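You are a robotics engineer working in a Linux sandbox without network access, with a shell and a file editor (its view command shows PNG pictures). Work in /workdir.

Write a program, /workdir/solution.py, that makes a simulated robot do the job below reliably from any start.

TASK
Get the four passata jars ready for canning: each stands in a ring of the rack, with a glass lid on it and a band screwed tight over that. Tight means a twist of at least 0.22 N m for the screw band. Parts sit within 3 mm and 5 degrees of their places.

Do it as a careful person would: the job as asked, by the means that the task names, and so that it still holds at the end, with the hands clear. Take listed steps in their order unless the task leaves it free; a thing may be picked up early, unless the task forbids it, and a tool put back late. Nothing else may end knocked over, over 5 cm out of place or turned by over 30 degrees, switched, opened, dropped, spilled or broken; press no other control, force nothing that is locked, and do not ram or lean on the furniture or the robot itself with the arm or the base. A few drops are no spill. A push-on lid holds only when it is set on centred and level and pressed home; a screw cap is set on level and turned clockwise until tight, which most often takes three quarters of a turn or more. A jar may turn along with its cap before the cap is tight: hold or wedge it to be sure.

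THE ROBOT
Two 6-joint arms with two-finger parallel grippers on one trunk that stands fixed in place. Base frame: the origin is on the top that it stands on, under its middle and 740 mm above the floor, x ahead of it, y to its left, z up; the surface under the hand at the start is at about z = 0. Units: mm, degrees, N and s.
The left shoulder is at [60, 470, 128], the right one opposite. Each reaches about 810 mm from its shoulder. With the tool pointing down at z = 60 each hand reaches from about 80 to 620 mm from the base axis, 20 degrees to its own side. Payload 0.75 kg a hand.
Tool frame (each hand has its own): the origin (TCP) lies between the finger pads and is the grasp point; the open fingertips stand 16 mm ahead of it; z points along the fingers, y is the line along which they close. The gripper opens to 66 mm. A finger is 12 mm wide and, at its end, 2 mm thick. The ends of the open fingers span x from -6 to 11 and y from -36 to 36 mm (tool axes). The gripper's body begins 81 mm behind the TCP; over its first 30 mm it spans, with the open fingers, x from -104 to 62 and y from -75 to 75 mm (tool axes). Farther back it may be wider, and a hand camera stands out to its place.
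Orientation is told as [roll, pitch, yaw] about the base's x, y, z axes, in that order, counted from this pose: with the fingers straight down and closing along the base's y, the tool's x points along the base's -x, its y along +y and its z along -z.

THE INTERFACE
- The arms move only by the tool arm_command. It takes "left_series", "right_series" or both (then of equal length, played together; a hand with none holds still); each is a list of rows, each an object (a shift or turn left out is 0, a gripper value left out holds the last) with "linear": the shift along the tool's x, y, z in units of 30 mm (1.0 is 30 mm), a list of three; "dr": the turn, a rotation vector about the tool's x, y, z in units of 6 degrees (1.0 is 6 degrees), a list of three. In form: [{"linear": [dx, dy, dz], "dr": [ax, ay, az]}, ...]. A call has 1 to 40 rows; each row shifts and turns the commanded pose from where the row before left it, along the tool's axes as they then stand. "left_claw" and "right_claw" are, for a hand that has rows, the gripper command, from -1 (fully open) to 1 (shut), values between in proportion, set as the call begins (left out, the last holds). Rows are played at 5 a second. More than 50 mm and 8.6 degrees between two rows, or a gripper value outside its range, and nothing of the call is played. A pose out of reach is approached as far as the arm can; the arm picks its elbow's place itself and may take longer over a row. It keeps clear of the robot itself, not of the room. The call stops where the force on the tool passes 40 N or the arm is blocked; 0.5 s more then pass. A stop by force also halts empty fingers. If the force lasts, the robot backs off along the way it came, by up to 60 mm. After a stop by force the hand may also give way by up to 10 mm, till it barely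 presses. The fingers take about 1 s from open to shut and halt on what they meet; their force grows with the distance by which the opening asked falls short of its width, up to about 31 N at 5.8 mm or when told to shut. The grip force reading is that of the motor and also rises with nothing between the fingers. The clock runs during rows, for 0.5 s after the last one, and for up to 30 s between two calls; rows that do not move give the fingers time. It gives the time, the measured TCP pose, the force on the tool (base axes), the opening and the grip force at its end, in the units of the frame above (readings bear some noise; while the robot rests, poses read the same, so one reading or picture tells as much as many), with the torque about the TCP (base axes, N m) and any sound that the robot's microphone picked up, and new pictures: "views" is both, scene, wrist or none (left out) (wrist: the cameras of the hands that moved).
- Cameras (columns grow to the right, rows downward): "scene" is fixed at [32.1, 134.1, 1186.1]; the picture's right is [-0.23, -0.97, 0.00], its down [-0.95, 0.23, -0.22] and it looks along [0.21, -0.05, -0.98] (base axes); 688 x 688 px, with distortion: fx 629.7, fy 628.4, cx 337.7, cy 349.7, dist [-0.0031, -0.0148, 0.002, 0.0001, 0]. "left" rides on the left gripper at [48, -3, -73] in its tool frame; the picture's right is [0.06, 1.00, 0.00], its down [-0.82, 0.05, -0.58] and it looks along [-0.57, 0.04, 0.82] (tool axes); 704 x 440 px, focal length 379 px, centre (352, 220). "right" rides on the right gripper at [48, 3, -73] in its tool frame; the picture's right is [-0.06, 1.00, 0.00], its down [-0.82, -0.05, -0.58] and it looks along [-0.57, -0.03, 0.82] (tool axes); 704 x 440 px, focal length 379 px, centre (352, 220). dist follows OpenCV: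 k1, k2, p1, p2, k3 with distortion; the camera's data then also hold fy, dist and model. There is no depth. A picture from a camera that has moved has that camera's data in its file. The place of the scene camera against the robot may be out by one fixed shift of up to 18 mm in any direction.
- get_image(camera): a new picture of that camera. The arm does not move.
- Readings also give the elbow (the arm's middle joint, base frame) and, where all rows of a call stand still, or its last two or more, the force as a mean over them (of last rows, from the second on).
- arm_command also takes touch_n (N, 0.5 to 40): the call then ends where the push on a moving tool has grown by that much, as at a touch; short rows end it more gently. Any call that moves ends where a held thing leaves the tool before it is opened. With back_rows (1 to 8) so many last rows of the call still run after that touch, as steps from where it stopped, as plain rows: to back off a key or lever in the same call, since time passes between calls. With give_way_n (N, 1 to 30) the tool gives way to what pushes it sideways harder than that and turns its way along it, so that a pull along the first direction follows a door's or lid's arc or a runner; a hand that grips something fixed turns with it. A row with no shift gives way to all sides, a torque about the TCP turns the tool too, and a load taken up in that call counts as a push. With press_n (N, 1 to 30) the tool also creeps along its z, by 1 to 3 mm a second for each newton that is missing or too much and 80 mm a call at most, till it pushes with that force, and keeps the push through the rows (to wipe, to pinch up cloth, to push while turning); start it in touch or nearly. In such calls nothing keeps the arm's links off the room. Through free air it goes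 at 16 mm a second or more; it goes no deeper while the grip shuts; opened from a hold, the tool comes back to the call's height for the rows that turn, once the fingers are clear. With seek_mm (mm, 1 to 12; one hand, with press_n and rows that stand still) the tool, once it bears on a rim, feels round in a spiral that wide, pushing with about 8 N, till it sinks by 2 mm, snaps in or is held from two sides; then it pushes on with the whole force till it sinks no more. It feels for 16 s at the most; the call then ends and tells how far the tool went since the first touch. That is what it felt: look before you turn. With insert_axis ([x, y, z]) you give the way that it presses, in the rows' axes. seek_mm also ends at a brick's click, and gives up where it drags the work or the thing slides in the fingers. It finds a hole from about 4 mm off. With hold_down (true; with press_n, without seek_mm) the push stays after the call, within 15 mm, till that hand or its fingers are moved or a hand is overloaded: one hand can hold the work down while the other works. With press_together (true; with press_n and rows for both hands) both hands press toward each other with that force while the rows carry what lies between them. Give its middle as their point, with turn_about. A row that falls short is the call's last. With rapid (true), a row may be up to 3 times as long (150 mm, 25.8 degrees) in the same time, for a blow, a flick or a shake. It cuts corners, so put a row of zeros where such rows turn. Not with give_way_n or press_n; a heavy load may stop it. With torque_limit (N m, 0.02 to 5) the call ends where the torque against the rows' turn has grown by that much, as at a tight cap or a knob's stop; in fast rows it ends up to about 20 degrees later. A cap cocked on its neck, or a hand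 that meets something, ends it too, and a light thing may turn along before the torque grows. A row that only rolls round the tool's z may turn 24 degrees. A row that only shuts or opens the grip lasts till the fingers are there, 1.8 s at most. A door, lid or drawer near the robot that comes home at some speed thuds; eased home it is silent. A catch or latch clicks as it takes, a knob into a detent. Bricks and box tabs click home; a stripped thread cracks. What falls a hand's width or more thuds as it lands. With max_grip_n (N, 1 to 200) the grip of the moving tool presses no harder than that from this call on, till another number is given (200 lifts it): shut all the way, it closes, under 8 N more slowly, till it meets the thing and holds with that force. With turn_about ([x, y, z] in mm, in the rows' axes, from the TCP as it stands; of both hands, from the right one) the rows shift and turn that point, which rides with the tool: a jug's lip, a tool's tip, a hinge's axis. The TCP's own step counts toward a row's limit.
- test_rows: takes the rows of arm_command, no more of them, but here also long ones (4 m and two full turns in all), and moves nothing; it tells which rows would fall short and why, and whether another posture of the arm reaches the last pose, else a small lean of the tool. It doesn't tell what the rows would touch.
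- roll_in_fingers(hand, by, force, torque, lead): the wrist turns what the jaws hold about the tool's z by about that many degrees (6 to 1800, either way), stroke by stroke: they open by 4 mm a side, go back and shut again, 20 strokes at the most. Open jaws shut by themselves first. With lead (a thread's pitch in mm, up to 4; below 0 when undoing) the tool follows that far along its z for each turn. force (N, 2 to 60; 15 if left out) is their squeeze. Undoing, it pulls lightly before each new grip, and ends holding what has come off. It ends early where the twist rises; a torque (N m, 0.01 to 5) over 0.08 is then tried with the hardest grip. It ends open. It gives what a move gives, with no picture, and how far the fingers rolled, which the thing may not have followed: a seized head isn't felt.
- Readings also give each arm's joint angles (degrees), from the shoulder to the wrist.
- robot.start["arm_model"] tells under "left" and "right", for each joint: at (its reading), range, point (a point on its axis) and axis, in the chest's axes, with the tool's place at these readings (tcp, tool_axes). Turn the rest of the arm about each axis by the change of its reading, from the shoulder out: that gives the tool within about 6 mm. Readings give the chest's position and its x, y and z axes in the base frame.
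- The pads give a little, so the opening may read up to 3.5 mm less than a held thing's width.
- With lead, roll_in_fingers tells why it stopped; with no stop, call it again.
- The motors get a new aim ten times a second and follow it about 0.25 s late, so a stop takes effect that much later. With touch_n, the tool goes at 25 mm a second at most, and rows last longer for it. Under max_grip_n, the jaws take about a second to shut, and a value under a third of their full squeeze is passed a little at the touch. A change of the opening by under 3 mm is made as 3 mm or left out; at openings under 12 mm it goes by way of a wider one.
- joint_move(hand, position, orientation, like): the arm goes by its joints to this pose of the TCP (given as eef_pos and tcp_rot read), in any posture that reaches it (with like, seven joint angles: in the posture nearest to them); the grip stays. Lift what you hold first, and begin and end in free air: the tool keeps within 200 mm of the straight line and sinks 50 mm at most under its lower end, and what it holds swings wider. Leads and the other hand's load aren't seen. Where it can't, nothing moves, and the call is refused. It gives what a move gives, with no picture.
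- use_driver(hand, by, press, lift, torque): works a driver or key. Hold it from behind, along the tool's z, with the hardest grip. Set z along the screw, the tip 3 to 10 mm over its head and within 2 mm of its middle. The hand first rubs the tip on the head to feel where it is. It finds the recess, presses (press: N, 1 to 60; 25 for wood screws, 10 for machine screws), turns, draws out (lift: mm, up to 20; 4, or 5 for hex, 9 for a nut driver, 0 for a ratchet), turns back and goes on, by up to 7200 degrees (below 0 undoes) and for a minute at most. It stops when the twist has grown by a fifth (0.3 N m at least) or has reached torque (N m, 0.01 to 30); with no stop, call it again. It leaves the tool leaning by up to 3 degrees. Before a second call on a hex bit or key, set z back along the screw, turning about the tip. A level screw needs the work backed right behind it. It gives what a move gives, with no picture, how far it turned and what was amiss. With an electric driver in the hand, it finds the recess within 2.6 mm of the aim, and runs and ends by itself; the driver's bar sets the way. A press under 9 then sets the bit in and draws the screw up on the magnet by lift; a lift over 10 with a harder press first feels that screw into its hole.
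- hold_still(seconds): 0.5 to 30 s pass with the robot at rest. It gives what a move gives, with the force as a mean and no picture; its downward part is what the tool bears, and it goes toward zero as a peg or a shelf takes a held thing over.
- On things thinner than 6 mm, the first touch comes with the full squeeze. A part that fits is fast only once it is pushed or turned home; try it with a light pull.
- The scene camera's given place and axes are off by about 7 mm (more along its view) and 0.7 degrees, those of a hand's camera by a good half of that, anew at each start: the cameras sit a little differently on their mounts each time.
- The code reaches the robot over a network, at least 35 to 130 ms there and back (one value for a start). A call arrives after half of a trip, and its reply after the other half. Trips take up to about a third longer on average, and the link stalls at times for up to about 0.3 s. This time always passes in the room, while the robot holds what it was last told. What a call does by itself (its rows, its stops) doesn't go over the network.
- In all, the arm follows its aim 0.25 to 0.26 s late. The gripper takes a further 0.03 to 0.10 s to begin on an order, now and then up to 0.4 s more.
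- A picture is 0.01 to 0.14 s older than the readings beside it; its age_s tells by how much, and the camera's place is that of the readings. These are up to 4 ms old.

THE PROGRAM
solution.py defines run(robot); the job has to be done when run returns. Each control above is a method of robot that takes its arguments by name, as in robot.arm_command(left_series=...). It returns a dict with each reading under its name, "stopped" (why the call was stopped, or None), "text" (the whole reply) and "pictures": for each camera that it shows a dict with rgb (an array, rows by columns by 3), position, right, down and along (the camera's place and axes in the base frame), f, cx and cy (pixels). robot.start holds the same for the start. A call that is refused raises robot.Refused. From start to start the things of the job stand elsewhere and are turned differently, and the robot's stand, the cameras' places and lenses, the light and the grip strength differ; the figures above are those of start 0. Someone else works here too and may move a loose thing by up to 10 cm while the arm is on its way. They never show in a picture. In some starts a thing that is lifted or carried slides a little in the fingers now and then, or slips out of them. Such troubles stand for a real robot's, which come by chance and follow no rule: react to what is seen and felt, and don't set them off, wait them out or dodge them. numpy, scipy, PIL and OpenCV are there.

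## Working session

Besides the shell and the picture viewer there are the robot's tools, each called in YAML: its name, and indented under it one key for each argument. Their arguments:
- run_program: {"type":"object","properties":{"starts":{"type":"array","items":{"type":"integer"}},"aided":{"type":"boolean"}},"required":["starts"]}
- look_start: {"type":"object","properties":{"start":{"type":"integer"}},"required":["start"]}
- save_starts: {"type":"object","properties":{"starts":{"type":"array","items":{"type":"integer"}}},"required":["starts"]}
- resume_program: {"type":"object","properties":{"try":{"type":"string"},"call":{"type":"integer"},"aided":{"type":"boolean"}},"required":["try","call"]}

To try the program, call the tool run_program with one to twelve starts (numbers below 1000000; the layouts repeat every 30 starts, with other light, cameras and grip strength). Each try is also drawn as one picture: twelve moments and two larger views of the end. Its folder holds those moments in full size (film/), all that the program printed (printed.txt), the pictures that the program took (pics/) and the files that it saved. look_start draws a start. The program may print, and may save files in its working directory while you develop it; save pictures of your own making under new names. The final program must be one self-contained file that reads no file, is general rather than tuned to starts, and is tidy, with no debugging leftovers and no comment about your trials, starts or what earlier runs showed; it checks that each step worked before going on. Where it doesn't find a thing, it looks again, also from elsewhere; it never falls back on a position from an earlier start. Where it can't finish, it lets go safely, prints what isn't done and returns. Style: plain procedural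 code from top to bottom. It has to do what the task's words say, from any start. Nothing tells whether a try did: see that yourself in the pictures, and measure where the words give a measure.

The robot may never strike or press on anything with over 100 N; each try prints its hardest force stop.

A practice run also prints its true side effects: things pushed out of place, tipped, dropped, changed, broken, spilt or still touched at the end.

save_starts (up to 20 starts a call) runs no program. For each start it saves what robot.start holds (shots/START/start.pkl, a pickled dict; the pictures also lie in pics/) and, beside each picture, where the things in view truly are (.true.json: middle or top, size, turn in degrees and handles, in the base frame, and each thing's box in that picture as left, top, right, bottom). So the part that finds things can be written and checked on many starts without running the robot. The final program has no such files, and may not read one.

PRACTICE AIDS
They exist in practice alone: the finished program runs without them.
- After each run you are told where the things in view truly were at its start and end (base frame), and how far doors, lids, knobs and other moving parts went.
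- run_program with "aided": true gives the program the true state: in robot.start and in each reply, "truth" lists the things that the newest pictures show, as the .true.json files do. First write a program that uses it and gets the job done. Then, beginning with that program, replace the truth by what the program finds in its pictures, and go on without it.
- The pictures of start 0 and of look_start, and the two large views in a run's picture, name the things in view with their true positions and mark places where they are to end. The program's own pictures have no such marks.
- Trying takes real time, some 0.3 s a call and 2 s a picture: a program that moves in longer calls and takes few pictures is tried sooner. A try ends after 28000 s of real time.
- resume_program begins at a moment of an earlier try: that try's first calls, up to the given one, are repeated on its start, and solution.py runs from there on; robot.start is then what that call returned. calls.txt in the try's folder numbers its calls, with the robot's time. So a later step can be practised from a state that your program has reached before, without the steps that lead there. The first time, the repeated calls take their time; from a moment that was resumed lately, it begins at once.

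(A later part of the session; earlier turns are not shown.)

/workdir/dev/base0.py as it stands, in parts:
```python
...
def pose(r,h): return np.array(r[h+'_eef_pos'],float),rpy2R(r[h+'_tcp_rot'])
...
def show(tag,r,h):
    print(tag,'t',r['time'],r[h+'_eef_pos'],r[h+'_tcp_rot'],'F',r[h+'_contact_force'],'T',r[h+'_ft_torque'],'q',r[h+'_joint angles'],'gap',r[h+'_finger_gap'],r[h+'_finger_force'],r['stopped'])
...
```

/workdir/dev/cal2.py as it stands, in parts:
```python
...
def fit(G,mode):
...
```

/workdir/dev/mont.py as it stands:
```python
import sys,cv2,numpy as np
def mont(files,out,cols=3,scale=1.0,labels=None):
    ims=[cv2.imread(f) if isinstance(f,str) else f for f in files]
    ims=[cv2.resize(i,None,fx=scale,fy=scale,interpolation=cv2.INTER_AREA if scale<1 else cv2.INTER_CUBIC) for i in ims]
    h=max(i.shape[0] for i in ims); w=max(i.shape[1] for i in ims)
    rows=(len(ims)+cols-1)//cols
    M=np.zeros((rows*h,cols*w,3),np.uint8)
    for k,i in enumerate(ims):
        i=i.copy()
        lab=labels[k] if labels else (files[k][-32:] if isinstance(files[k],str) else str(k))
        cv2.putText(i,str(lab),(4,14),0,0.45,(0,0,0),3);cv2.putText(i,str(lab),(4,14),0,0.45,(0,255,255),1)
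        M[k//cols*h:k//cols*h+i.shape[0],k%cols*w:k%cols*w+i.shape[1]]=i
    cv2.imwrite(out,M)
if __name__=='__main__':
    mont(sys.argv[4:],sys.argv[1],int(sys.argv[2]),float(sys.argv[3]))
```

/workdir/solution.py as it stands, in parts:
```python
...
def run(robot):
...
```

resume_program:
  try: "009_start4"
  call: 151
  aided: true

```text
start 4: the program ran to its end; ended at 287 s after 30 calls; force stops 0; side effects: passata band1 is still touched; picture: runs/012_start4/film.png
truly, at the start (base frame, mm): canning rack middle [302.0, 39.0, 31.0], turned -88.0 degrees; passata jar middle [140.0, 165.0, 48.0], turned -96.0 degrees; glass lid middle [138.0, -328.0, 8.0], turned 132.0 degrees; passata jar middle [335.0, 334.0, 48.0], turned -24.0 degrees; glass lid middle [114.0, -143.0, 8.0], turned -160.0 degrees; passata jar middle [403.0, 219.0, 48.0], turned -144.0 degrees; glass lid middle [206.0, -228.0, 8.0], turned -97.0 degrees; passata jar middle [203.0, 329.0, 48.0], turned -12.0 degrees; glass lid middle [465.0, -312.0, 8.0], turned 35.0 degrees; screw band middle [245.0, -138.0, 11.0], turned -63.0 degrees; screw band middle [382.0, -166.0, 11.0], turned -4.0 degrees; screw band middle [323.0, -256.0, 11.0], turned 78.0 degrees; screw band middle [395.0, -409.0, 11.0], turned -116.0 degrees; canner load leaflet middle [608.0, 36.0, 133.0], turned -95.0 degrees
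truly, at the end (base frame, mm): canning rack middle [306.0, 35.0, 31.0], turned -99.0 degrees; passata jar middle [249.0, -4.0, 56.0], turned 69.0 degrees; glass lid middle [138.0, -328.0, 8.0], turned 132.0 degrees; passata jar middle [335.0, 334.0, 48.0], turned -24.0 degrees; glass lid middle [114.0, -143.0, 8.0], turned -160.0 degrees; passata jar middle [403.0, 219.0, 48.0], turned -144.0 degrees; glass lid middle [244.0, -7.0, 104.0], turned 68.0 degrees; glass lid middle [465.0, -312.0, 8.0], turned 35.0 degrees; screw band middle [244.0, -6.0, 101.0], turned 67.0 degrees; screw band middle [382.0, -166.0, 11.0], turned -4.0 degrees; screw band middle [323.0, -256.0, 11.0], turned 78.0 degrees; screw band middle [395.0, -409.0, 11.0], turned -116.0 degrees; canner pot middle [595.0, 485.0, 80.0], turned -90.0 degrees; canner load leaflet middle [608.0, 36.0, 133.0], turned -95.0 degrees
  -7.95 107.73] z [7.54 7.02] roll -26.5 F [0.0, -0.6, 3.6] T [-0.06, -0.07, 0.11] gap 51.8 33.1 
    TRUE | rack [304, 43, 31] y-93 t0 [0, 63] | jar [253, -3, 56] y128 t7 [5, 107] | lid [249, -6, 104] y128 t7 [93, 116] | band [248, -6, 101] y126 t7 [87, 115]
tilt t 273.4 P [241.98  -7.   108.2 ] z [10.12  7.86] roll -23.3 F [1.5, 2.7, 7.1] T [-0.32, 0.52, 0.0] gap 51.8 32.8 
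    TRUE | rack [304, 43, 31] y-93 t0 [0, 63] | jar [251, -3, 57] y127 t10 [4, 110] | lid [245, -5, 105] y127 t10 [92, 117] | band [245, -5, 101] y125 t10 [86, 117]
turn t 275.5 P [242.22  -7.55 107.83] z [10.56  7.49] roll -14.0 F [1.0, -1.3, 3.9] T [-0.11, 0.22, 0.25] gap 51.8 32.8 
    TRUE | rack [305, 41, 31] y-94 t0 [0, 63] | jar [252, -4, 57] y118 t9 [5, 109] | lid [245, -6, 105] y118 t9 [93, 117] | band [245, -6, 101] y116 t9 [86, 116]
turn t 277.6 P [242.6   -7.05 107.9 ] z [10.56  7.69] roll -3.5 F [0.8, -1.5, 3.3] T [0.11, -0.06, 0.06] gap 51.8 32.8 
    TRUE | rack [305, 39, 31] y-96 t0 [0, 63] | jar [251, -4, 57] y108 t8 [5, 108] | lid [245, -5, 105] y108 t8 [93, 116] | band [245, -6, 101] y106 t8 [87, 115]
turn t 279.6 P [243.41  -7.73 107.86] z [10.77  7.55] roll 6.2 F [2.1, 2.1, 4.2] T [-0.05, -0.11, 0.1] gap 51.8 32.6 
    TRUE | rack [305, 39, 31] y-96 t0 [0, 63] | jar [252, -4, 56] y99 t7 [5, 108] | lid [247, -6, 104] y98 t7 [93, 116] | band [246, -6, 101] y97 t7 [86, 115]
tilt t 280.9 P [239.95  -6.37 108.14] z [13.13  6.77] roll 9.9 F [1.8, 1.2, 3.9] T [-0.03, 0.47, 0.06] gap 51.8 32.8 
    TRUE | rack [305, 38, 31] y-96 t0 [0, 63] | jar [250, -4, 57] y97 t9 [5, 108] | lid [243, -5, 105] y97 t9 [93, 117] | band [243, -5, 101] y95 t9 [86, 116]
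turn t 283.0 P [239.5   -6.7  107.58] z [13.6   6.33] roll 20.2 F [0.8, -1.5, 3.8] T [-0.03, 0.01, 0.03] gap 51.8 32.8 
    TRUE | rack [306, 35, 31] y-99 t0 [0, 63] | jar [249, -5, 57] y88 t8 [5, 108] | lid [243, -5, 105] y87 t8 [93, 117] | band [242, -6, 101] y86 t8 [86, 116]
turn t 285.1 P [240.31  -7.39 107.62] z [13.72  6.23] roll 30.0 F [2.3, -1.2, 5.2] T [-0.18, 0.02, 0.03] gap 51.8 32.2 
    TRUE | rack [306, 35, 31] y-99 t0 [0, 63] | jar [249, -5, 56] y78 t8 [4, 108] | lid [244, -6, 105] y78 t8 [93, 117] | band [243, -6, 101] y76 t8 [86, 116]
turn t 287.2 P [241.12  -7.77 107.76] z [13.91  6.12] roll 39.6 F [1.9, -0.6, 6.5] T [-0.26, 0.01, 0.07] gap 51.8 32.1 
    TRUE | rack [306, 35, 31] y-99 t0 [0, 63] | jar [249, -4, 56] y69 t7 [4, 108] | lid [244, -7, 104] y68 t7 [92, 117] | band [244, -6, 101] y67 t7 [86, 116]
```

```bash
cd /workdir; ls runs/006_start4/pics/*right.png runs/007_start4/pics/*right.png runs/009_start4/pics/*right.png; python3 dev/mont.py view/a.png 3 0.9 $(ls runs/006_start4/pics/*right.png | tail -n +2) $(ls runs/007_start4/pics/*right.png | tail -1)
```

```text
runs/006_start4/pics/000_right.png
runs/006_start4/pics/033_right.png
runs/006_start4/pics/042_right.png
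runs/006_start4/pics/045_right.png
runs/006_start4/pics/047_right.png
runs/006_start4/pics/048_right.png
runs/006_start4/pics/059_right.png
runs/006_start4/pics/068_right.png
runs/006_start4/pics/071_right.png
runs/006_start4/pics/093_right.png
runs/007_start4/pics/073_right.png
runs/007_start4/pics/100_right.png
runs/007_start4/pics/121_right.png
runs/009_start4/pics/166_right.png
runs/009_start4/pics/199_right.png
```

View /workdir/view/a.png

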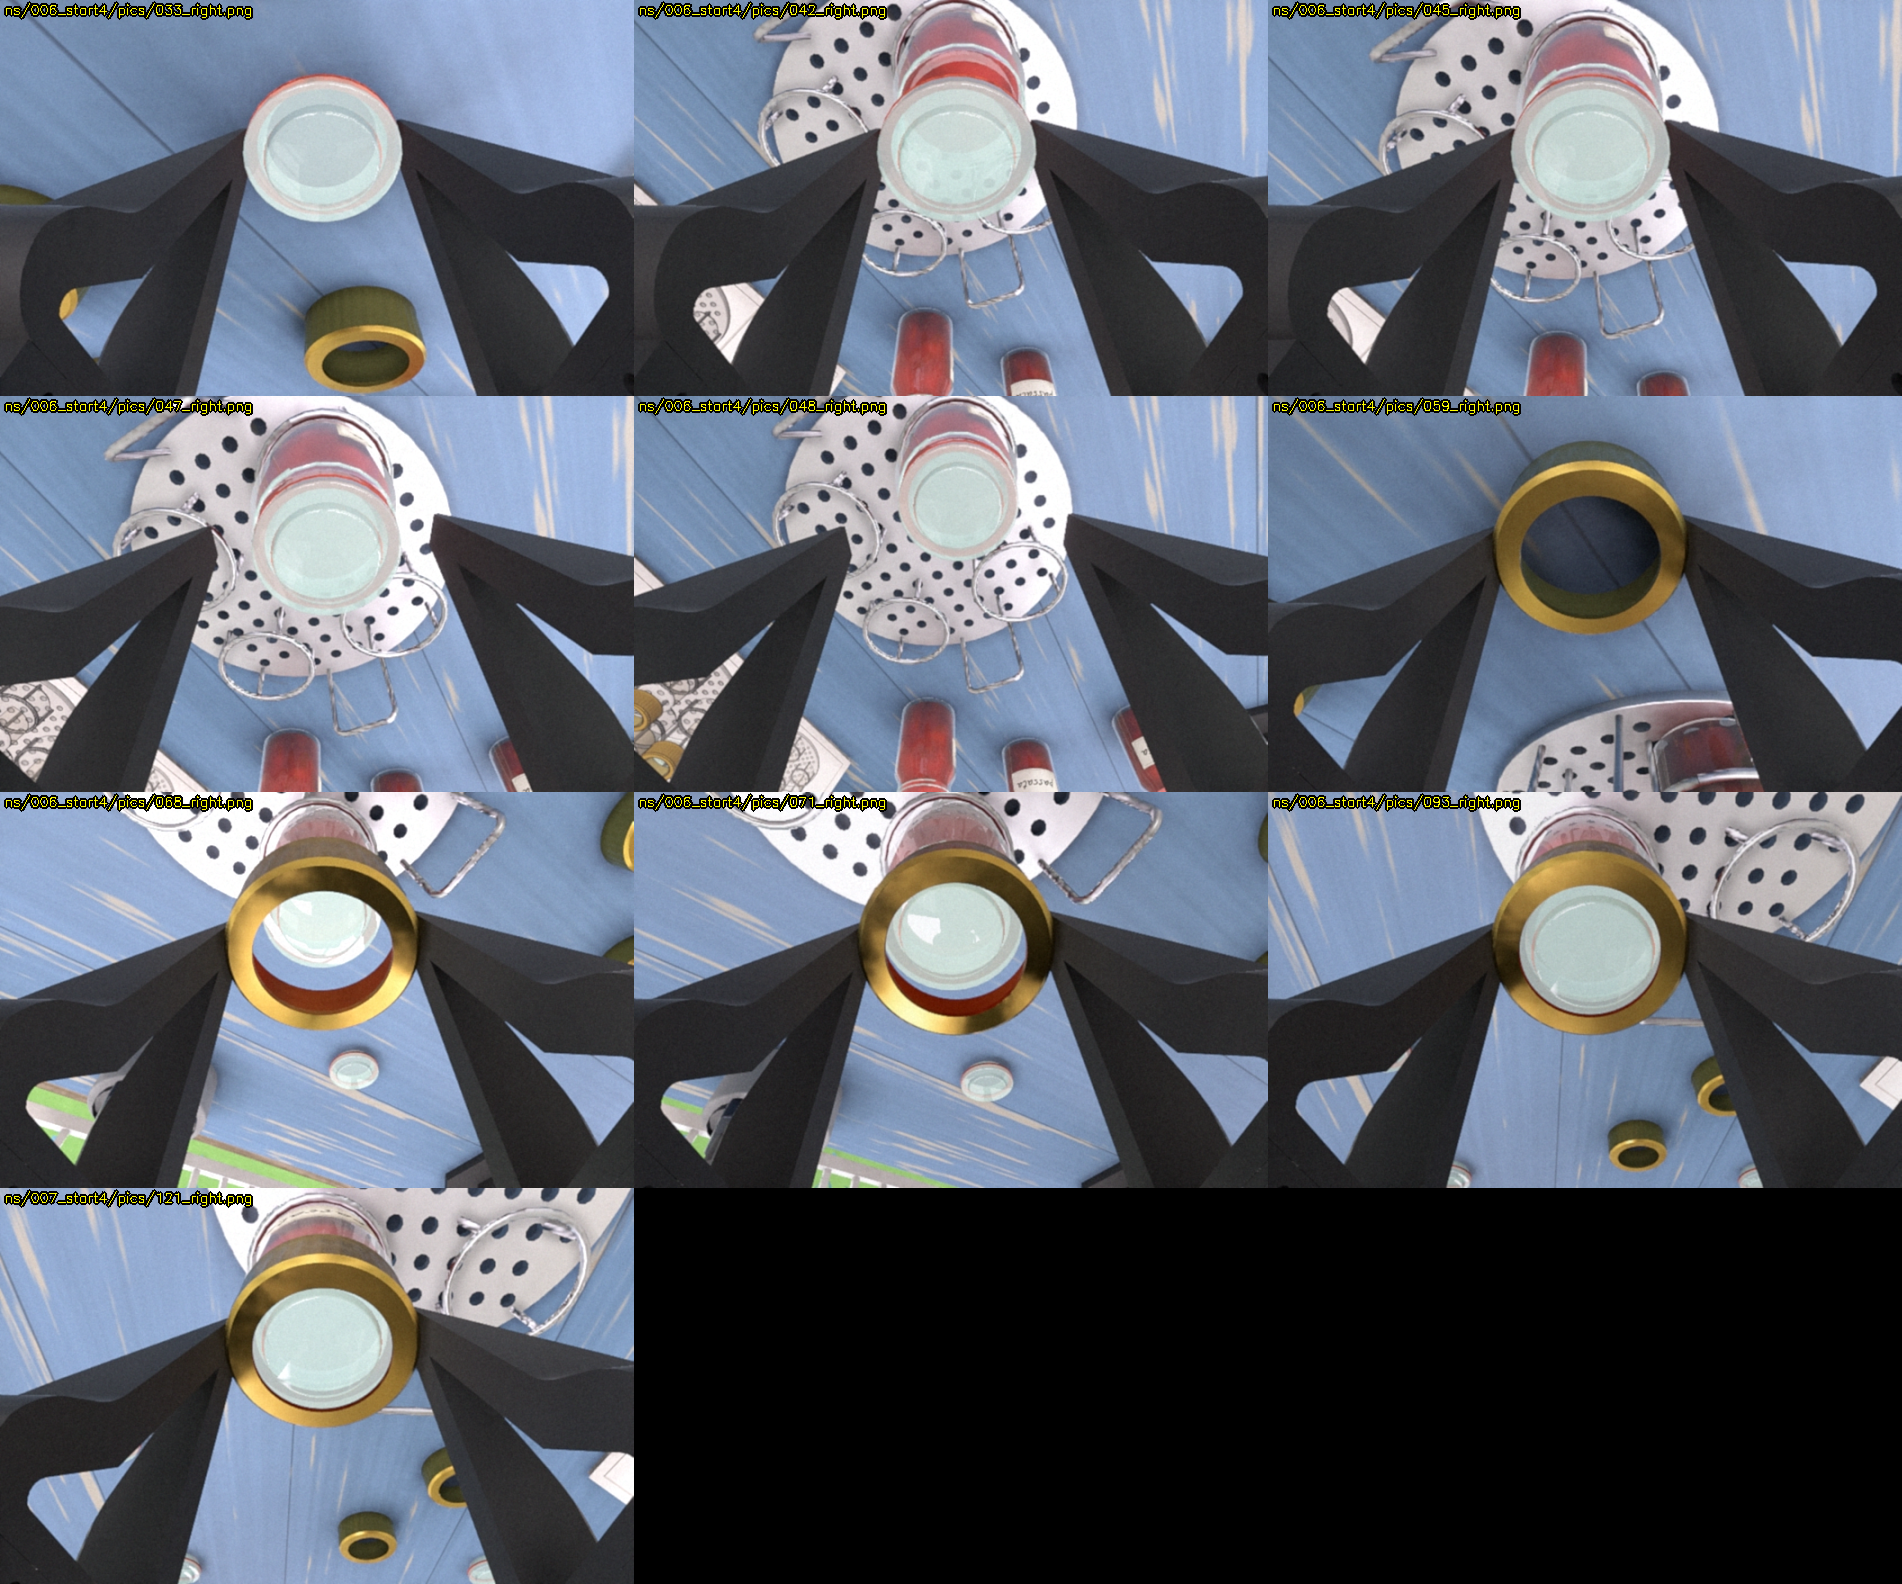

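```bash
mkdir -p /workdir/src; cd /workdir/src; cat > p1_kin.py <<'E'
"""Closes four passata jars with glass lids and screw bands and stands them in the canning rack.

Each arm first calibrates itself against the holes of the rack. Then every jar is brought to a free
spot that both arms reach, gets its lid and band, is tightened while the other hand holds it, and is
stood in a ring. Lengths are in mm, forces in N, torques in N m; angles are radians unless named.
"""
from types import SimpleNamespace

import cv2
import numpy as np
from scipy.optimize import least_squares
from scipy.spatial.transform import Rotation

DEG = np.pi / 180
UP = np.array([0.0, 0.0, 1.0])

# The arm: link lengths, joint ranges, and how its soft joints give (per N m) and stick.
UPPER_ARM = np.array([59.55, 0.0, 300.0])
FOREARM = 300.0
HAND = 199.7
WRIST_TO_TOOL = np.array([[0.0, 0, 1], [0, 1, 0], [-1, 0, 0]])
JOINT_MIN = np.array([-165, -98, 22, -165, -98, -168]) * DEG
JOINT_MAX = np.array([165, 68, 172, 165, 120, 168]) * DEG
GIVE = np.array([0.15, 0.15, 0.16, 1.1, 0.7, 0.0]) * DEG
STICK = np.array([0.23, 0.58, 0.45, 0.12, 0.09, 0.32]) * DEG

# How far the arm may differ from its readings: joint zeros, base shift and tilt, camera shift and turn.
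ERROR_SPREAD = np.r_[np.array([1, 0.7, 0.7, 3, 2.5, 2]) * DEG, 8, 5, 2, [0.6 * DEG] * 2, [4] * 3, [0.4 * DEG] * 3]


class Trouble(Exception):
    """A step did not work out."""


# ---------------------------------------------------------------- kinematics

def about_x(a):
    return np.array([[1, 0, 0], [0, np.cos(a), -np.sin(a)], [0, np.sin(a), np.cos(a)]])


def about_y(a):
    return np.array([[np.cos(a), 0, np.sin(a)], [0, 1, 0], [-np.sin(a), 0, np.cos(a)]])


def about_z(a):
    return np.array([[np.cos(a), -np.sin(a), 0], [np.sin(a), np.cos(a), 0], [0, 0, 1]])


def turn_matrix(vector):
    return Rotation.from_rotvec(vector).as_matrix()


def turn_vector(matrix):
    return Rotation.from_matrix(matrix).as_rotvec()


def length(v):
    return np.linalg.norm(v, axis=-1)


def wrapped(angle, period=2 * np.pi):
    return (angle + period / 2) % period - period / 2


def at_height(point, z):
    return np.array([point[0], point[1], z], float)


FINGERS_DOWN = np.diag([-1.0, 1.0, -1.0])


def chain(arm, q):
    """Tool place and axes as the robot reckons them, with a point on and the direction of each joint axis."""
    upper = about_z(q[0]) @ about_y(q[1])
    fore = upper @ about_y(q[2] - np.pi / 2) @ about_x(q[3])
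    hand = fore @ about_y(q[4]) @ about_x(q[5])
    elbow = arm.shoulder + upper @ UPPER_ARM
    wrist = elbow + fore[:, 0] * FOREARM
    points = np.array([arm.shoulder, arm.shoulder, elbow, wrist, wrist, wrist])
    axes = np.array([UP, upper[:, 1], upper[:, 1], fore[:, 0], fore[:, 1], hand[:, 0]])
    return wrist + hand[:, 0] * HAND, hand @ WRIST_TO_TOOL, points, axes


def tool_pose(arm, q=None):
    """Where the tool truly is at these joint readings (the present ones by default)."""
    P, R = chain(arm, (arm.q if q is None else q) + arm.error[:6])[:2]
    tilt = about_x(arm.error[9]) @ about_y(arm.error[10])
    return arm.shoulder + arm.error[6:9] + tilt @ (P - arm.shoulder), tilt @ R


def camera_pose(arm, q=None):
    P, R = tool_pose(arm, q)
    return P + R @ (arm.lens + arm.error[11:14]), R @ turn_matrix(arm.error[14:]) @ arm.lens_axes


def joints_for(arm, P, R):
    """Joint readings that truly put the tool at this pose, or None where it is out of reach."""
    tilt = about_x(arm.error[9]) @ about_y(arm.error[10])
    R = tilt.T @ R
    wrist = tilt.T @ (P - arm.shoulder - arm.error[6:9]) - R[:, 2] * HAND
    upper, crook = length(UPPER_ARM), np.arctan2(UPPER_ARM[0], UPPER_ARM[2])
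    cosine = (wrist @ wrist - upper ** 2 - FOREARM ** 2) / (2 * upper * FOREARM)
    if abs(cosine) > 1:
        return None
    bend = np.arccos(cosine)
    q0 = np.arctan2(wrist[1], wrist[0])
    q1 = np.arctan2(length(wrist[:2]), wrist[2]) - np.arctan2(FOREARM * np.sin(bend), upper + FOREARM * cosine) - crook
    q2 = bend + crook
    M = (about_z(q0) @ about_y(q1 + q2 - np.pi / 2)).T @ R @ WRIST_TO_TOOL.T
    side = -1 if M[2, 0] > 0 else 1
    q3 = np.arctan2(side * M[1, 0], -side * M[2, 0])
    q4 = side * np.arccos(np.clip(M[0, 0], -1, 1))
    q5 = np.arctan2(side * M[0, 1], side * M[0, 2])
    q = np.array([q0, q1, q2, q3, q4, q5]) - arm.error[:6]
    return q if np.all((q > JOINT_MIN) & (q < JOINT_MAX)) else None


def heading(arm, P):
    return np.arctan2(P[1] - arm.shoulder[1], P[0] - arm.shoulder[0])


def hand_axes(arm, P, roll=0.0, lean=0.0):
    """Fingers down at P, leaning away from the camera's side, then turned clockwise from the line of the arm."""
    return about_z(heading(arm, P) - roll) @ about_y(-lean) @ FINGERS_DOWN


def joint_loads(arm, q):
    """Torque on each joint from the weight of the arm and from the downward load on its tool."""
    P, R, points, axes = chain(arm, q)
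    shoulder, elbow, wrist = points[1:4]
    weights = [(7.8, shoulder + 0.7 * (elbow - shoulder), 2), (7.4, elbow + 0.65 * (wrist - elbow), 3),
               (6.9, wrist + 84 * R[:, 2] - 9 * R[:, 0], 6), (arm.load, P, 6)]
    torque = np.zeros(6)
    for weight, place, carried_by in weights:
        torque[:carried_by] += np.sum(np.cross(place - points, -weight * UP / 1000) * axes, axis=1)[:carried_by]
    return torque
E
cat > p2_motion.py <<'E'


# ---------------------------------------------------------------- moving

def new_arm(robot, name):
    sign = 1 if name == 'right' else -1
    arm = SimpleNamespace(robot=robot, name=name, sign=sign, shoulder=np.array([60.0, -470 * sign, 128]),
                          error=np.zeros(len(ERROR_SPREAD)), bias=np.zeros(6), load=0.0, command=None,
                          opening=66.0, held=None)
    take_readings(arm, robot.start)
    P, R = chain(arm, arm.q)[:2]
    picture = robot.start['pictures'][name]
    arm.lens = R.T @ (np.array(picture['position']) - P)
    arm.lens_axes = R.T @ picture_axes(picture)
    return arm


def take_readings(arm, reply):
    """Keeps the readings of a reply; the joint angles are refined with the finer reading of the tool's pose."""
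    a = np.array(reply[arm.name + '_joint angles']) * DEG
    q = a[[0, 1, 3, 4, 5, 6]] * [arm.sign, 1, 1, arm.sign, 1, arm.sign]
    P, R, points, axes = chain(arm, q)
    read_axes = Rotation.from_euler('xyz', reply[arm.name + '_tcp_rot'], degrees=True).as_matrix() @ FINGERS_DOWN
    slopes = np.vstack([np.cross(axes, P - points).T / 100, axes.T, np.eye(6)])
    misses = np.r_[(reply[arm.name + '_eef_pos'] - P) / 100, turn_vector(read_axes @ R.T), np.zeros(6)]
    arm.q = q + np.linalg.lstsq(slopes, misses, rcond=None)[0]
    arm.gap = reply[arm.name + '_finger_gap']
    arm.torque = np.array(reply[arm.name + '_ft_torque'])
    arm.stopped = reply.get('stopped')


def aim_for(arm, q):
    """The joint command under which the soft arm comes to rest at q."""
    return q - GIVE * joint_loads(arm, q) - arm.bias


def take_command(arm):
    """Commands the arm to stay where it is, so that the pose which the rows start from is known again."""
    aim = aim_for(arm, arm.q)
    P, R = chain(arm, aim)[:2]
    like = np.insert(aim * [arm.sign, 1, 1, arm.sign, 1, arm.sign], 2, 0) / DEG
    angles = Rotation.from_matrix(R @ FINGERS_DOWN).as_euler('xyz', degrees=True)
    reply = arm.robot.joint_move(hand=arm.name, position=P.tolist(), orientation=angles.tolist(), like=like.tolist())
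    arm.command = (P, R)
    take_readings(arm, reply)


def play(arm, aims, **options):
    """Sends joint commands as rows. Returns False where the robot stopped early."""
    if arm.command is None:
        take_command(arm)
    rows = []
    P, R = arm.command
    for aim in aims:
        to_P, to_R = chain(arm, aim)[:2]
        parts = int(max(length(to_P - P) / 48, length(turn_vector(R.T @ to_R)) / (8.4 * DEG))) + 1
        shift, turn = (to_P - P) / parts, turn_vector(R.T @ to_R) / parts
        for _ in range(parts):
            rows.append({'linear': (R.T @ shift / 30).tolist(), 'dr': (turn / (6 * DEG)).tolist()})
            R = R @ turn_matrix(turn)
        P, R = to_P, to_R
    for first in range(0, len(rows), 40):
        take_readings(arm, arm.robot.arm_command(**{arm.name + '_series': rows[first:first + 40]}, **options))
        if arm.stopped:
            arm.command = None
            return False
    arm.command = (P, R)
    return True


def follow(arm, path, **options):
    """Runs through joint positions, leading each joint by its friction, and comes to rest at the last."""
    aims, before, lead = [], arm.q, np.zeros(6)
    for q in path:
        lead = np.where(abs(q - before) > 1e-4, np.clip((q - before) / 5e-4, -1, 1), lead)
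        aims.append(aim_for(arm, q) + STICK * lead)
        before = q
    return play(arm, aims + [aims[-1]] * 2 + [aim_for(arm, path[-1])], **options)


def eased(steps):
    t = np.linspace(0, 1, int(np.ceil(1.5 * max(steps, 0.5))) + 1)[1:]
    return t * t * (3 - 2 * t)


def joint_path(arm, start, goal, speed=45.0):
    """Even turns of all joints; speed is in mm a row."""
    poses = [chain(arm, start + t * (goal - start)) for t in np.linspace(0, 1, 7)]
    way = sum(length(b[0] - a[0]) for a, b in zip(poses, poses[1:]))
    turn = sum(length(turn_vector(a[1].T @ b[1])) for a, b in zip(poses, poses[1:]))
    return [start + t * (goal - start) for t in eased(max(way / speed, turn / (8 * DEG)))]


def line_path(arm, P, R=None, speed=15.0):
    """A straight line of the tool from where it is; speed is in mm a row."""
    from_P, from_R = tool_pose(arm)
    turn = np.zeros(3) if R is None else turn_vector(R @ from_R.T)
    path = [joints_for(arm, from_P + t * (P - from_P), turn_matrix(t * turn) @ from_R)
            for t in eased(max(length(P - from_P) / speed, length(turn) / (8 * DEG)))]
    if any(q is None for q in path):
        raise Trouble('the %s arm cannot reach %s' % (arm.name, np.round(P)))
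    return path


def move(arm, path):
    if not follow(arm, path):
        raise Trouble('the %s arm was stopped: %s' % (arm.name, arm.stopped))


def settle(arm, P, R, within=0.6, speed=15.0):
    """Goes to a pose in free air and corrects until the readings agree with it."""
    for _ in range(5):
        path = line_path(arm, P, R, speed)
        move(arm, path)
        if length(tool_pose(arm)[0] - P) < within:
            break
        arm.bias = np.clip(arm.bias + 0.7 * (arm.q - path[-1]), -0.8 * DEG, 0.8 * DEG)


def set_fingers(arm, opening):
    """Opens or shuts the fingers to this width and waits for them."""
    rows = [{'linear': [0, 0, 0], 'dr': [0, 0, 0]}] * (3 + int(abs(opening - arm.gap) / 12))
    take_readings(arm, arm.robot.arm_command(**{arm.name + '_series': rows, arm.name + '_claw': 1 - opening / 33}))
    arm.opening = opening
E
cat > p3_view.py <<'E'


# ---------------------------------------------------------------- pictures

def picture_axes(picture):
    return Rotation.from_matrix(np.column_stack([picture[k] for k in ('right', 'down', 'along')])).as_matrix()


def new_view(picture, position, axes):
    return SimpleNamespace(rgb=np.asarray(picture['rgb'], np.float32), position=position, axes=axes,
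                           focal=np.array([picture['f'], picture.get('fy', picture['f'])]),
                           centre=np.array([picture['cx'], picture['cy']]) - 0.5,
                           dist=picture.get('dist') if picture.get('dist') is not None else np.zeros(5))


def hand_view(arm):
    return new_view(arm.robot.get_image(camera=arm.name)['pictures'][arm.name], *camera_pose(arm))


def scene_view(robot):
    picture = robot.get_image(camera='scene')['pictures']['scene']
    return new_view(picture, np.array(picture['position'], float), picture_axes(picture))


def project(view, points):
    """Pixels of points in the base frame."""
    local = (points - view.position) @ view.axes
    x, y = np.clip(np.moveaxis(local[..., :2] / np.maximum(local[..., 2:], 1e-3), -1, 0), -1.3, 1.3)
    k1, k2, p1, p2, k3 = view.dist
    r2 = x * x + y * y
    radial = 1 + r2 * (k1 + r2 * (k2 + r2 * k3))
    bent = [x * radial + 2 * p1 * x * y + p2 * (r2 + 2 * x * x), y * radial + 2 * p2 * x * y + p1 * (r2 + 2 * y * y)]
    return np.stack(bent, axis=-1) * view.focal + view.centre


def sample(image, pixels, outside=0.0):
    """Values of an image at a two-dimensional array of pixels."""
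    return cv2.remap(image, pixels.astype(np.float32), None, cv2.INTER_LINEAR, borderValue=[outside] * 4)


def plane_grid(low, high, z, step):
    x, y = np.meshgrid(np.arange(low[0], high[0], step), np.arange(low[1], high[1], step), indexing='ij')
    return np.stack([x, y, np.full(x.shape, float(z))], axis=-1)


def circle(radius, count):
    a = np.linspace(0, 2 * np.pi, count, endpoint=False)
    return radius * np.column_stack([np.cos(a), np.sin(a), np.zeros(count)])


def ring_mean(image, inner, outer, step):
    """Mean of a top view over a ring round each of its points."""
    n = int(outer / step) + 1
    r = np.hypot(*np.mgrid[-n:n + 1, -n:n + 1]) * step
    kernel = (np.clip((outer - r) / step + 0.5, 0, 1) * np.clip((r - inner) / step + 0.5 + (inner == 0), 0, 1))
    return cv2.filter2D(image, -1, (kernel / kernel.sum()).astype(np.float32), borderType=cv2.BORDER_CONSTANT)


def peaks(score, least, apart):
    """Indices of the local maxima of a score, the best first."""
    tops = np.argwhere((score >= cv2.dilate(score, np.ones((2 * apart + 1,) * 2))) & (score > least))
    return tops[np.argsort(-score[tuple(tops.T)])]


# ---------------------------------------------------------------- the rack

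RACK_RADIUS = 102.0
PLATE_TOP = 6.0
HOLE_PITCH = 18.0
RING_PLACES = 46.0 * np.array([[1, 1, 0], [1, -1, 0], [-1, 1, 0], [-1, -1, 0]])


def plate_likeness(view):
    """Near 1 on bright steel, near 0 on the blue table and on the dark robot."""
    red, blue = view.rgb[..., 0], view.rgb[..., 2]
    return np.clip((red - 0.6 * blue) / (0.25 * np.percentile(blue, 75)) - 0.5, 0, 1).astype(np.float32)


def rack_candidates(view):
    """Rough places of bright discs of the rack's size, the likeliest first."""
    grid = plane_grid((-100, -450), (650, 450), PLATE_TOP, 4)
    plate = sample(plate_likeness(view), project(view, grid))
    score = ring_mean(plate, 0, 95, 4) - 1.5 * ring_mean(plate, 110, 130, 4)
    return [grid[tuple(i)] * [1, 1, 0] for i in peaks(score, 0.1, 15)[:3]]


def hole_centres(view, near):
    """Centres of dark dots with bright steel all round them, on the plane of the rack's plate."""
    grid = plane_grid(near[:2] - 170, near[:2] + 170, PLATE_TOP, 0.7)
    top = sample(np.ascontiguousarray(view.rgb[..., 0]), project(view, grid))
    rim = np.zeros((21, 21), np.uint8)
    cv2.circle(rim, (10, 10), 10, 1)
    steel = cv2.erode(cv2.GaussianBlur(top, (0, 0), 1.5), rim)
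    contrast = (steel - ring_mean(top, 0, 2.5, 0.7)) / (steel + 30)
    centres = []
    for i, j in peaks(contrast, 0.25, 10):
        window = np.s_[max(i - 9, 0):i + 10, max(j - 9, 0):j + 10]
        weight = np.clip(0.85 * steel[i, j] - top[window], 0, 0.4 * steel[i, j])
        weight *= length(grid[window] - grid[i, j]) < 6.3
        centres.append(np.tensordot(weight, grid[window], 2) / weight.sum())
    return np.reshape(centres, (-1, 3))


def grow_lattice(dots, seed, yaw):
    """Numbers the dots by row and column, spreading out from one of them. Returns the numbers and which fit."""
    steps = dots - dots[seed]
    turned = steps @ about_z(yaw)[:2, :2]
    close = (length(steps) > 0.7 * HOLE_PITCH) & (length(steps) < 1.25 * HOLE_PITCH)
    if close.sum() < 3:
        return turned, np.zeros(len(dots), bool)
    skew = np.angle(np.exp(4j * np.arctan2(turned[close, 1], turned[close, 0])).sum()) / 4
    index = turned @ about_z(skew)[:2, :2] / length(steps[close]).mean()
    for reach in (1.6, 2.4, 3.3, 4.5, 6, 12, 12):
        fits = (length(index - np.round(index)) < 0.27) & (length(index) < reach)
        if fits.sum() < 10:
            terms = np.column_stack([steps, np.ones(len(dots))])
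            index = terms @ np.linalg.lstsq(terms[fits], np.round(index[fits]), rcond=None)[0]
        else:
            mapping = cv2.findHomography(steps[fits], np.round(index[fits]), cv2.LMEDS)[0]
            if mapping is None:
                break
            index = cv2.perspectiveTransform(steps[None], mapping)[0]
    return np.round(index), (length(index - np.round(index)) < 0.08) & (length(index) < 11)


def see_rack(view, near, yaw):
    """The rack's middle and axes in the camera's frame, from its grid of holes; None where they don't show."""
    dots = hole_centres(view, near)
    if len(dots) < 12:
        return None
    seeds = np.argsort(-(length(dots[:, None] - dots) < 2.3 * HOLE_PITCH).sum(axis=1))[:6]
    index, fits = max((grow_lattice(dots[:, :2], seed, yaw) for seed in seeds), key=lambda found: found[1].sum())
    index, pixels = index[fits], project(view, dots[fits])
    if len(np.unique(index, axis=0)) < 12 or np.ptp(index, axis=0).min() < 3:
        return None
    mapping = cv2.findHomography(index, pixels)[0]
    plate, outline = plate_likeness(view), circle(1 / HOLE_PITCH, 90)[None, :, :2]
    choices = []
    for middle in plane_grid(index.max(axis=0) - 5.5, index.min(axis=0) + 6, 0, 1).reshape(-1, 3)[:, :2]:
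        inside, outside = (sample(plate, cv2.perspectiveTransform(middle + outline * r, mapping), np.nan)
                           for r in (RACK_RADIUS - 5, RACK_RADIUS + 5))
        choices.append((np.nansum(inside - outside) - 5 * np.sum(length(index - middle) > 5), *middle))
    if not choices or max(choices)[0] < 8:
        return None
    holes = np.column_stack([(index - max(choices)[1:]) * HOLE_PITCH, np.full(len(index), PLATE_TOP)])
    rays = (pixels - view.centre) / view.focal
    turn, shift = turn_vector(view.axes.T @ about_z(yaw)), view.axes.T @ (near - view.position)
    for _ in range(4):
        _, turn, shift = cv2.solvePnP(holes, rays, np.eye(3), None, turn.copy(), shift.copy(), True)
        miss = length(cv2.projectPoints(holes, turn, shift, np.eye(3), None)[0][:, 0] - rays) * view.focal[0]
        good = miss < max(0.25, 2.2 * np.median(miss))
        holes, rays = holes[good], rays[good]
    if len(holes) < 10 or np.median(miss) > 0.5:
        return None
    return SimpleNamespace(middle=shift.ravel(), axes=turn_matrix(turn.ravel()), holes=len(holes), miss=np.median(miss))
E
cd /workdir; cat > dev/lib.py <<'E'
import glob,pickle,json,sys,time
exec(''.join(open(f).read() for f in sorted(glob.glob('/workdir/src/p*.py'))))
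np.set_printoptions(precision=2,suppress=True,linewidth=170)
sys.path.insert(0,'/workdir/dev')
from mont import mont
from lay import things as true_things
def shot(s): return pickle.load(open(f'/workdir/shots/{s}/start.pkl','rb'))
def load(run):
    L=pickle.load(open(glob.glob(f'/workdir/runs/{run}*/log.pkl')[0],'rb'))
    for d in L:
        for c,p in d.get('pictures',{}).items(): p['rgb']=cv2.imdecode(p['rgb'],1)[...,::-1].copy()
    return L
def pview(p): return new_view(p,np.array(p['position'],float),picture_axes(p))
E
cat > dev/t3.py <<'E'
from lib import *
for s in range(30):
    st=shot(s); rb=SimpleNamespace(start=st)
    out=[]
    for h in('left','right'):
        a=new_arm(rb,h); out+=[chain(a,a.q)[0]-st[h+'_eef_pos'],a.lens]
        q=joints_for(a,*tool_pose(a)); assert q is not None and abs(q-a.q).max()<1e-6
    rk=[t for t in true_things(s) if 'rack' in t['name']][0]
    c=rack_candidates(pview(st['pictures']['scene']))
    print(s,*out,[(x-rk['centre'])[:2].astype(int).tolist() for x in c])
for run in('004_start2','004_start9','004_start15','004_start4'):
    L=load(run); rk=[t for t in true_things(int(run[9:])) if 'rack' in t['name']][0]; o=[]
    for d in L:
        for h in('left','right'):
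            if h in d['pictures']:
                v=pview(d['pictures'][h]); t=time.time(); r=see_rack(v,np.array(rk['centre'])*[1,1,0]+[15,-15,0],np.radians(rk['yaw']))
                o.append('-' if r is None else '%d/%.2f/%d'%(r.holes,r.miss,length((v.position+v.axes@r.middle-rk['centre'])[:2])))
    print(run,*o,time.time()-t)
E
cd dev; python3 t3.py
```

```text
0 [-0.02  0.02  0.04] [ 47.2   -3.39 -73.3 ] [ 0.01 -0.01  0.01] [ 48.8    2.58 -72.94] [[3, -5], [223, -193], [231, 75]]
1 [-0.02 -0.    0.02] [ 47.66  -4.02 -73.21] [ 0.01 -0.02 -0.  ] [ 48.71   3.4  -73.06] [[-28, 6], [236, -154], [148, 206]]
2 [-0.    0.02  0.  ] [ 46.47  -3.06 -73.08] [0.04 0.01 0.02] [ 48.59   2.25 -72.94] [[23, 15], [-385, 439], [259, 147]]
3 [ 0.04 -0.03  0.02] [ 47.12  -2.17 -73.07] [ 0.04 -0.03  0.02] [ 47.39   1.62 -73.16] [[211, 59], [-5, -21], [227, -261]]
4 [0.02 0.02 0.03] [ 47.7   -1.89 -73.01] [-0.    0.04  0.04] [ 47.29   2.08 -73.17] [[18, -9], [318, 115], [286, -41]]
5 [-0.02  0.   -0.02] [ 47.23  -3.72 -73.  ] [-0.01 -0.02 -0.  ] [ 48.84   3.03 -72.72] [[-20, 3], [284, 439], [264, 223]]
6 [-0.01  0.04 -0.02] [ 48.68  -3.34 -73.  ] [ 0.03 -0.01  0.01] [ 47.47   3.93 -73.28] [[249, 174], [221, -90], [-3, 14]]
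7 [ 0.05 -0.02  0.01] [ 47.58  -3.47 -73.18] [ 0.04 -0.03  0.02] [ 48.65   2.9  -73.27] [[5, 25], [289, -207], [301, 45]]
8 [ 0.   -0.    0.02] [ 48.95  -3.05 -73.03] [0.04 0.02 0.01] [ 46.57   4.01 -72.72] [[0, 5], [236, 237], [264, 1]]
9 [-0.03  0.04 -0.01] [ 47.19  -3.7  -73.15] [ 0.02 -0.04  0.01] [ 48.88   3.34 -72.95] [[0, -2], [384, -198], [392, 66]]
10 [-0.01  0.01 -0.  ] [ 47.36  -2.26 -73.32] [0.04 0.   0.02] [ 47.51   1.86 -73.12] [[-17, -21], [251, -165], [243, 115]]
11 [0.02 0.02 0.02] [ 47.06  -3.74 -73.08] [-0.02 -0.06  0.  ] [ 49.02   2.75 -73.11] [[-7, -15], [241, 165], [-367, 217]]
12 [-0.01  0.02 -0.  ] [ 46.83  -2.4  -73.09] [ 0.   -0.01  0.02] [ 48.41   1.81 -73.31] [[-6, -21], [330, -261], [338, -185]]
13 [ 0.    0.07 -0.02] [ 47.6   -1.81 -72.97] [-0.01 -0.   -0.02] [ 47.27   2.11 -73.2 ] [[-9, -33], [231, -165], [239, 95]]
14 [0.   0.03 0.04] [ 47.62  -1.7  -73.19] [ 0.   -0.01 -0.  ] [ 47.37   2.23 -72.78] [[-10, -18], [238, 18], [254, -242]]
15 [-0.03  0.04 -0.02] [ 47.75  -1.88 -72.83] [ 0.01 -0.    0.01] [ 47.11   2.07 -73.02] [[10, -5], [362, -161], [350, 147]]
16 [0.01 0.01 0.02] [ 46.94  -1.98 -73.17] [0.   0.01 0.01] [ 48.12   1.65 -73.15] [[-1, -8], [247, -196], [239, -40]]
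17 [-0.01  0.05  0.02] [ 48.22  -2.24 -73.15] [0.02 0.01 0.03] [ 46.04   2.52 -71.76] [[-3, 1], [265, -83], [269, 173]]
18 [-0.   -0.   -0.01] [ 48.74  -3.2  -72.88] [0.02 0.02 0.02] [ 47.26   3.76 -72.97] [[0, -1], [224, -137], [232, 47]]
19 [ 0.03 -0.01  0.05] [ 48.11  -2.06 -73.29] [ 0.01 -0.    0.  ] [ 46.82   2.44 -72.79] [[-4, -13], [216, -105], [184, 203]]
20 [ 0.01  0.04 -0.01] [ 48.72  -3.6  -72.8 ] [0.05 0.   0.02] [ 48.02   3.73 -73.26] [[28, 4], [368, 152], [364, -96]]
21 [0.02 0.01 0.01] [ 48.34  -3.56 -73.21] [-0.01  0.02  0.  ] [ 48.07   3.65 -73.07] [[248, 160], [232, -116], [-24, 0]]
22 [0.02 0.   0.  ] [ 49.13  -2.88 -72.63] [-0.05 -0.01  0.02] [ 46.99   3.25 -72.97] [[0, -11], [228, 93], [232, -171]]
23 [ 0.    0.04 -0.  ] [ 47.88  -3.66 -72.82] [0.06 0.05 0.03] [ 48.14   3.71 -73.11] [[-3, 5], [305, -171], [301, 125]]
24 [ 0.03 -0.01  0.02] [ 47.14  -2.8  -73.05] [0.02 0.03 0.01] [ 47.96   2.24 -73.23] [[11, -17], [235, -57], [255, 75]]
25 [-0.04  0.06 -0.02] [ 47.54  -1.77 -73.02] [0.04 0.02 0.03] [ 46.94   1.84 -72.83] [[23, -18], [247, 162], [259, 22]]
26 [-0.01 -0.03  0.01] [ 47.13  -2.35 -72.98] [ 0.01 -0.03  0.02] [ 47.61   1.63 -73.13] [[227, -217], [235, 63], [47, 315]]
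27 [ 0.03 -0.02  0.02] [ 48.38  -2.58 -73.24] [-0.01 -0.01 -0.  ] [ 46.79   3.03 -72.97] [[11, -6], [267, -162], [283, 102]]
28 [0.02 0.   0.01] [ 46.92  -2.83 -73.21] [0.02 0.03 0.  ] [ 48.28   2.57 -72.88] [[1, -2], [221, -170], [221, -34]]
29 [0.03 0.01 0.02] [ 47.67  -4.18 -73.07] [ 0.   -0.02 -0.  ] [ 48.39   3.7  -73.14] [[0, 14], [308, -62], [324, -186]]
004_start2 - - - - - - - - - - - - - - - - - - - - - - - - - - - - - - - - - - - - - - - - - - - - - - 0.04365944862365723
004_start9 - - - - - - - - - - - - - - - - - - - - - - - - - - - - - - - - - - - - - - - - - - - - - - 0.028457164764404297
004_start15 - - - - - - - - - - - - - - - - - - - - - - - - - - - - - - - - - - - - - - - - - - - - - - 0.046746253967285156
004_start4 - - - - - - - - - - - - - - - - - - - - - - - - - - - - - - - - - - - - - - - - - - - - - - 0.047330379486083984<string>:360: RuntimeWarning: invalid value encountered in divide
```

```bash
cd /workdir/dev; cat > t4.py <<'E'
from lib import *
L=load('004_start2'); rk=[t for t in true_things(2) if 'rack' in t['name']][0]
ims=[]
for d in [d for d in L if 'left' in d['pictures'] or 'right' in d['pictures']][1::6]:
    h='left' if 'left' in d['pictures'] else 'right'
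    v=pview(d['pictures'][h]); near=np.array(rk['centre'])*[1,1,0]
    grid = plane_grid(near[:2] - 170, near[:2] + 170, PLATE_TOP, 0.7)
    top=sample(v.rgb,project(v,grid))[...,::-1].astype(np.uint8).copy()
    D=hole_centres(v,near)
    for p in D:
        if np.isfinite(p).all(): cv2.circle(top,tuple(((p-grid[0,0])[[1,0]]/.7).astype(int)),2,(0,0,255),-1)
    ims.append(top); print(len(D))
mont(ims,'/workdir/view/a.png',4,1)
E
python3 t4.py
```

```text
139
138
139
128
106
118
102
94<string>:360: RuntimeWarning: invalid value encountered in divide
```

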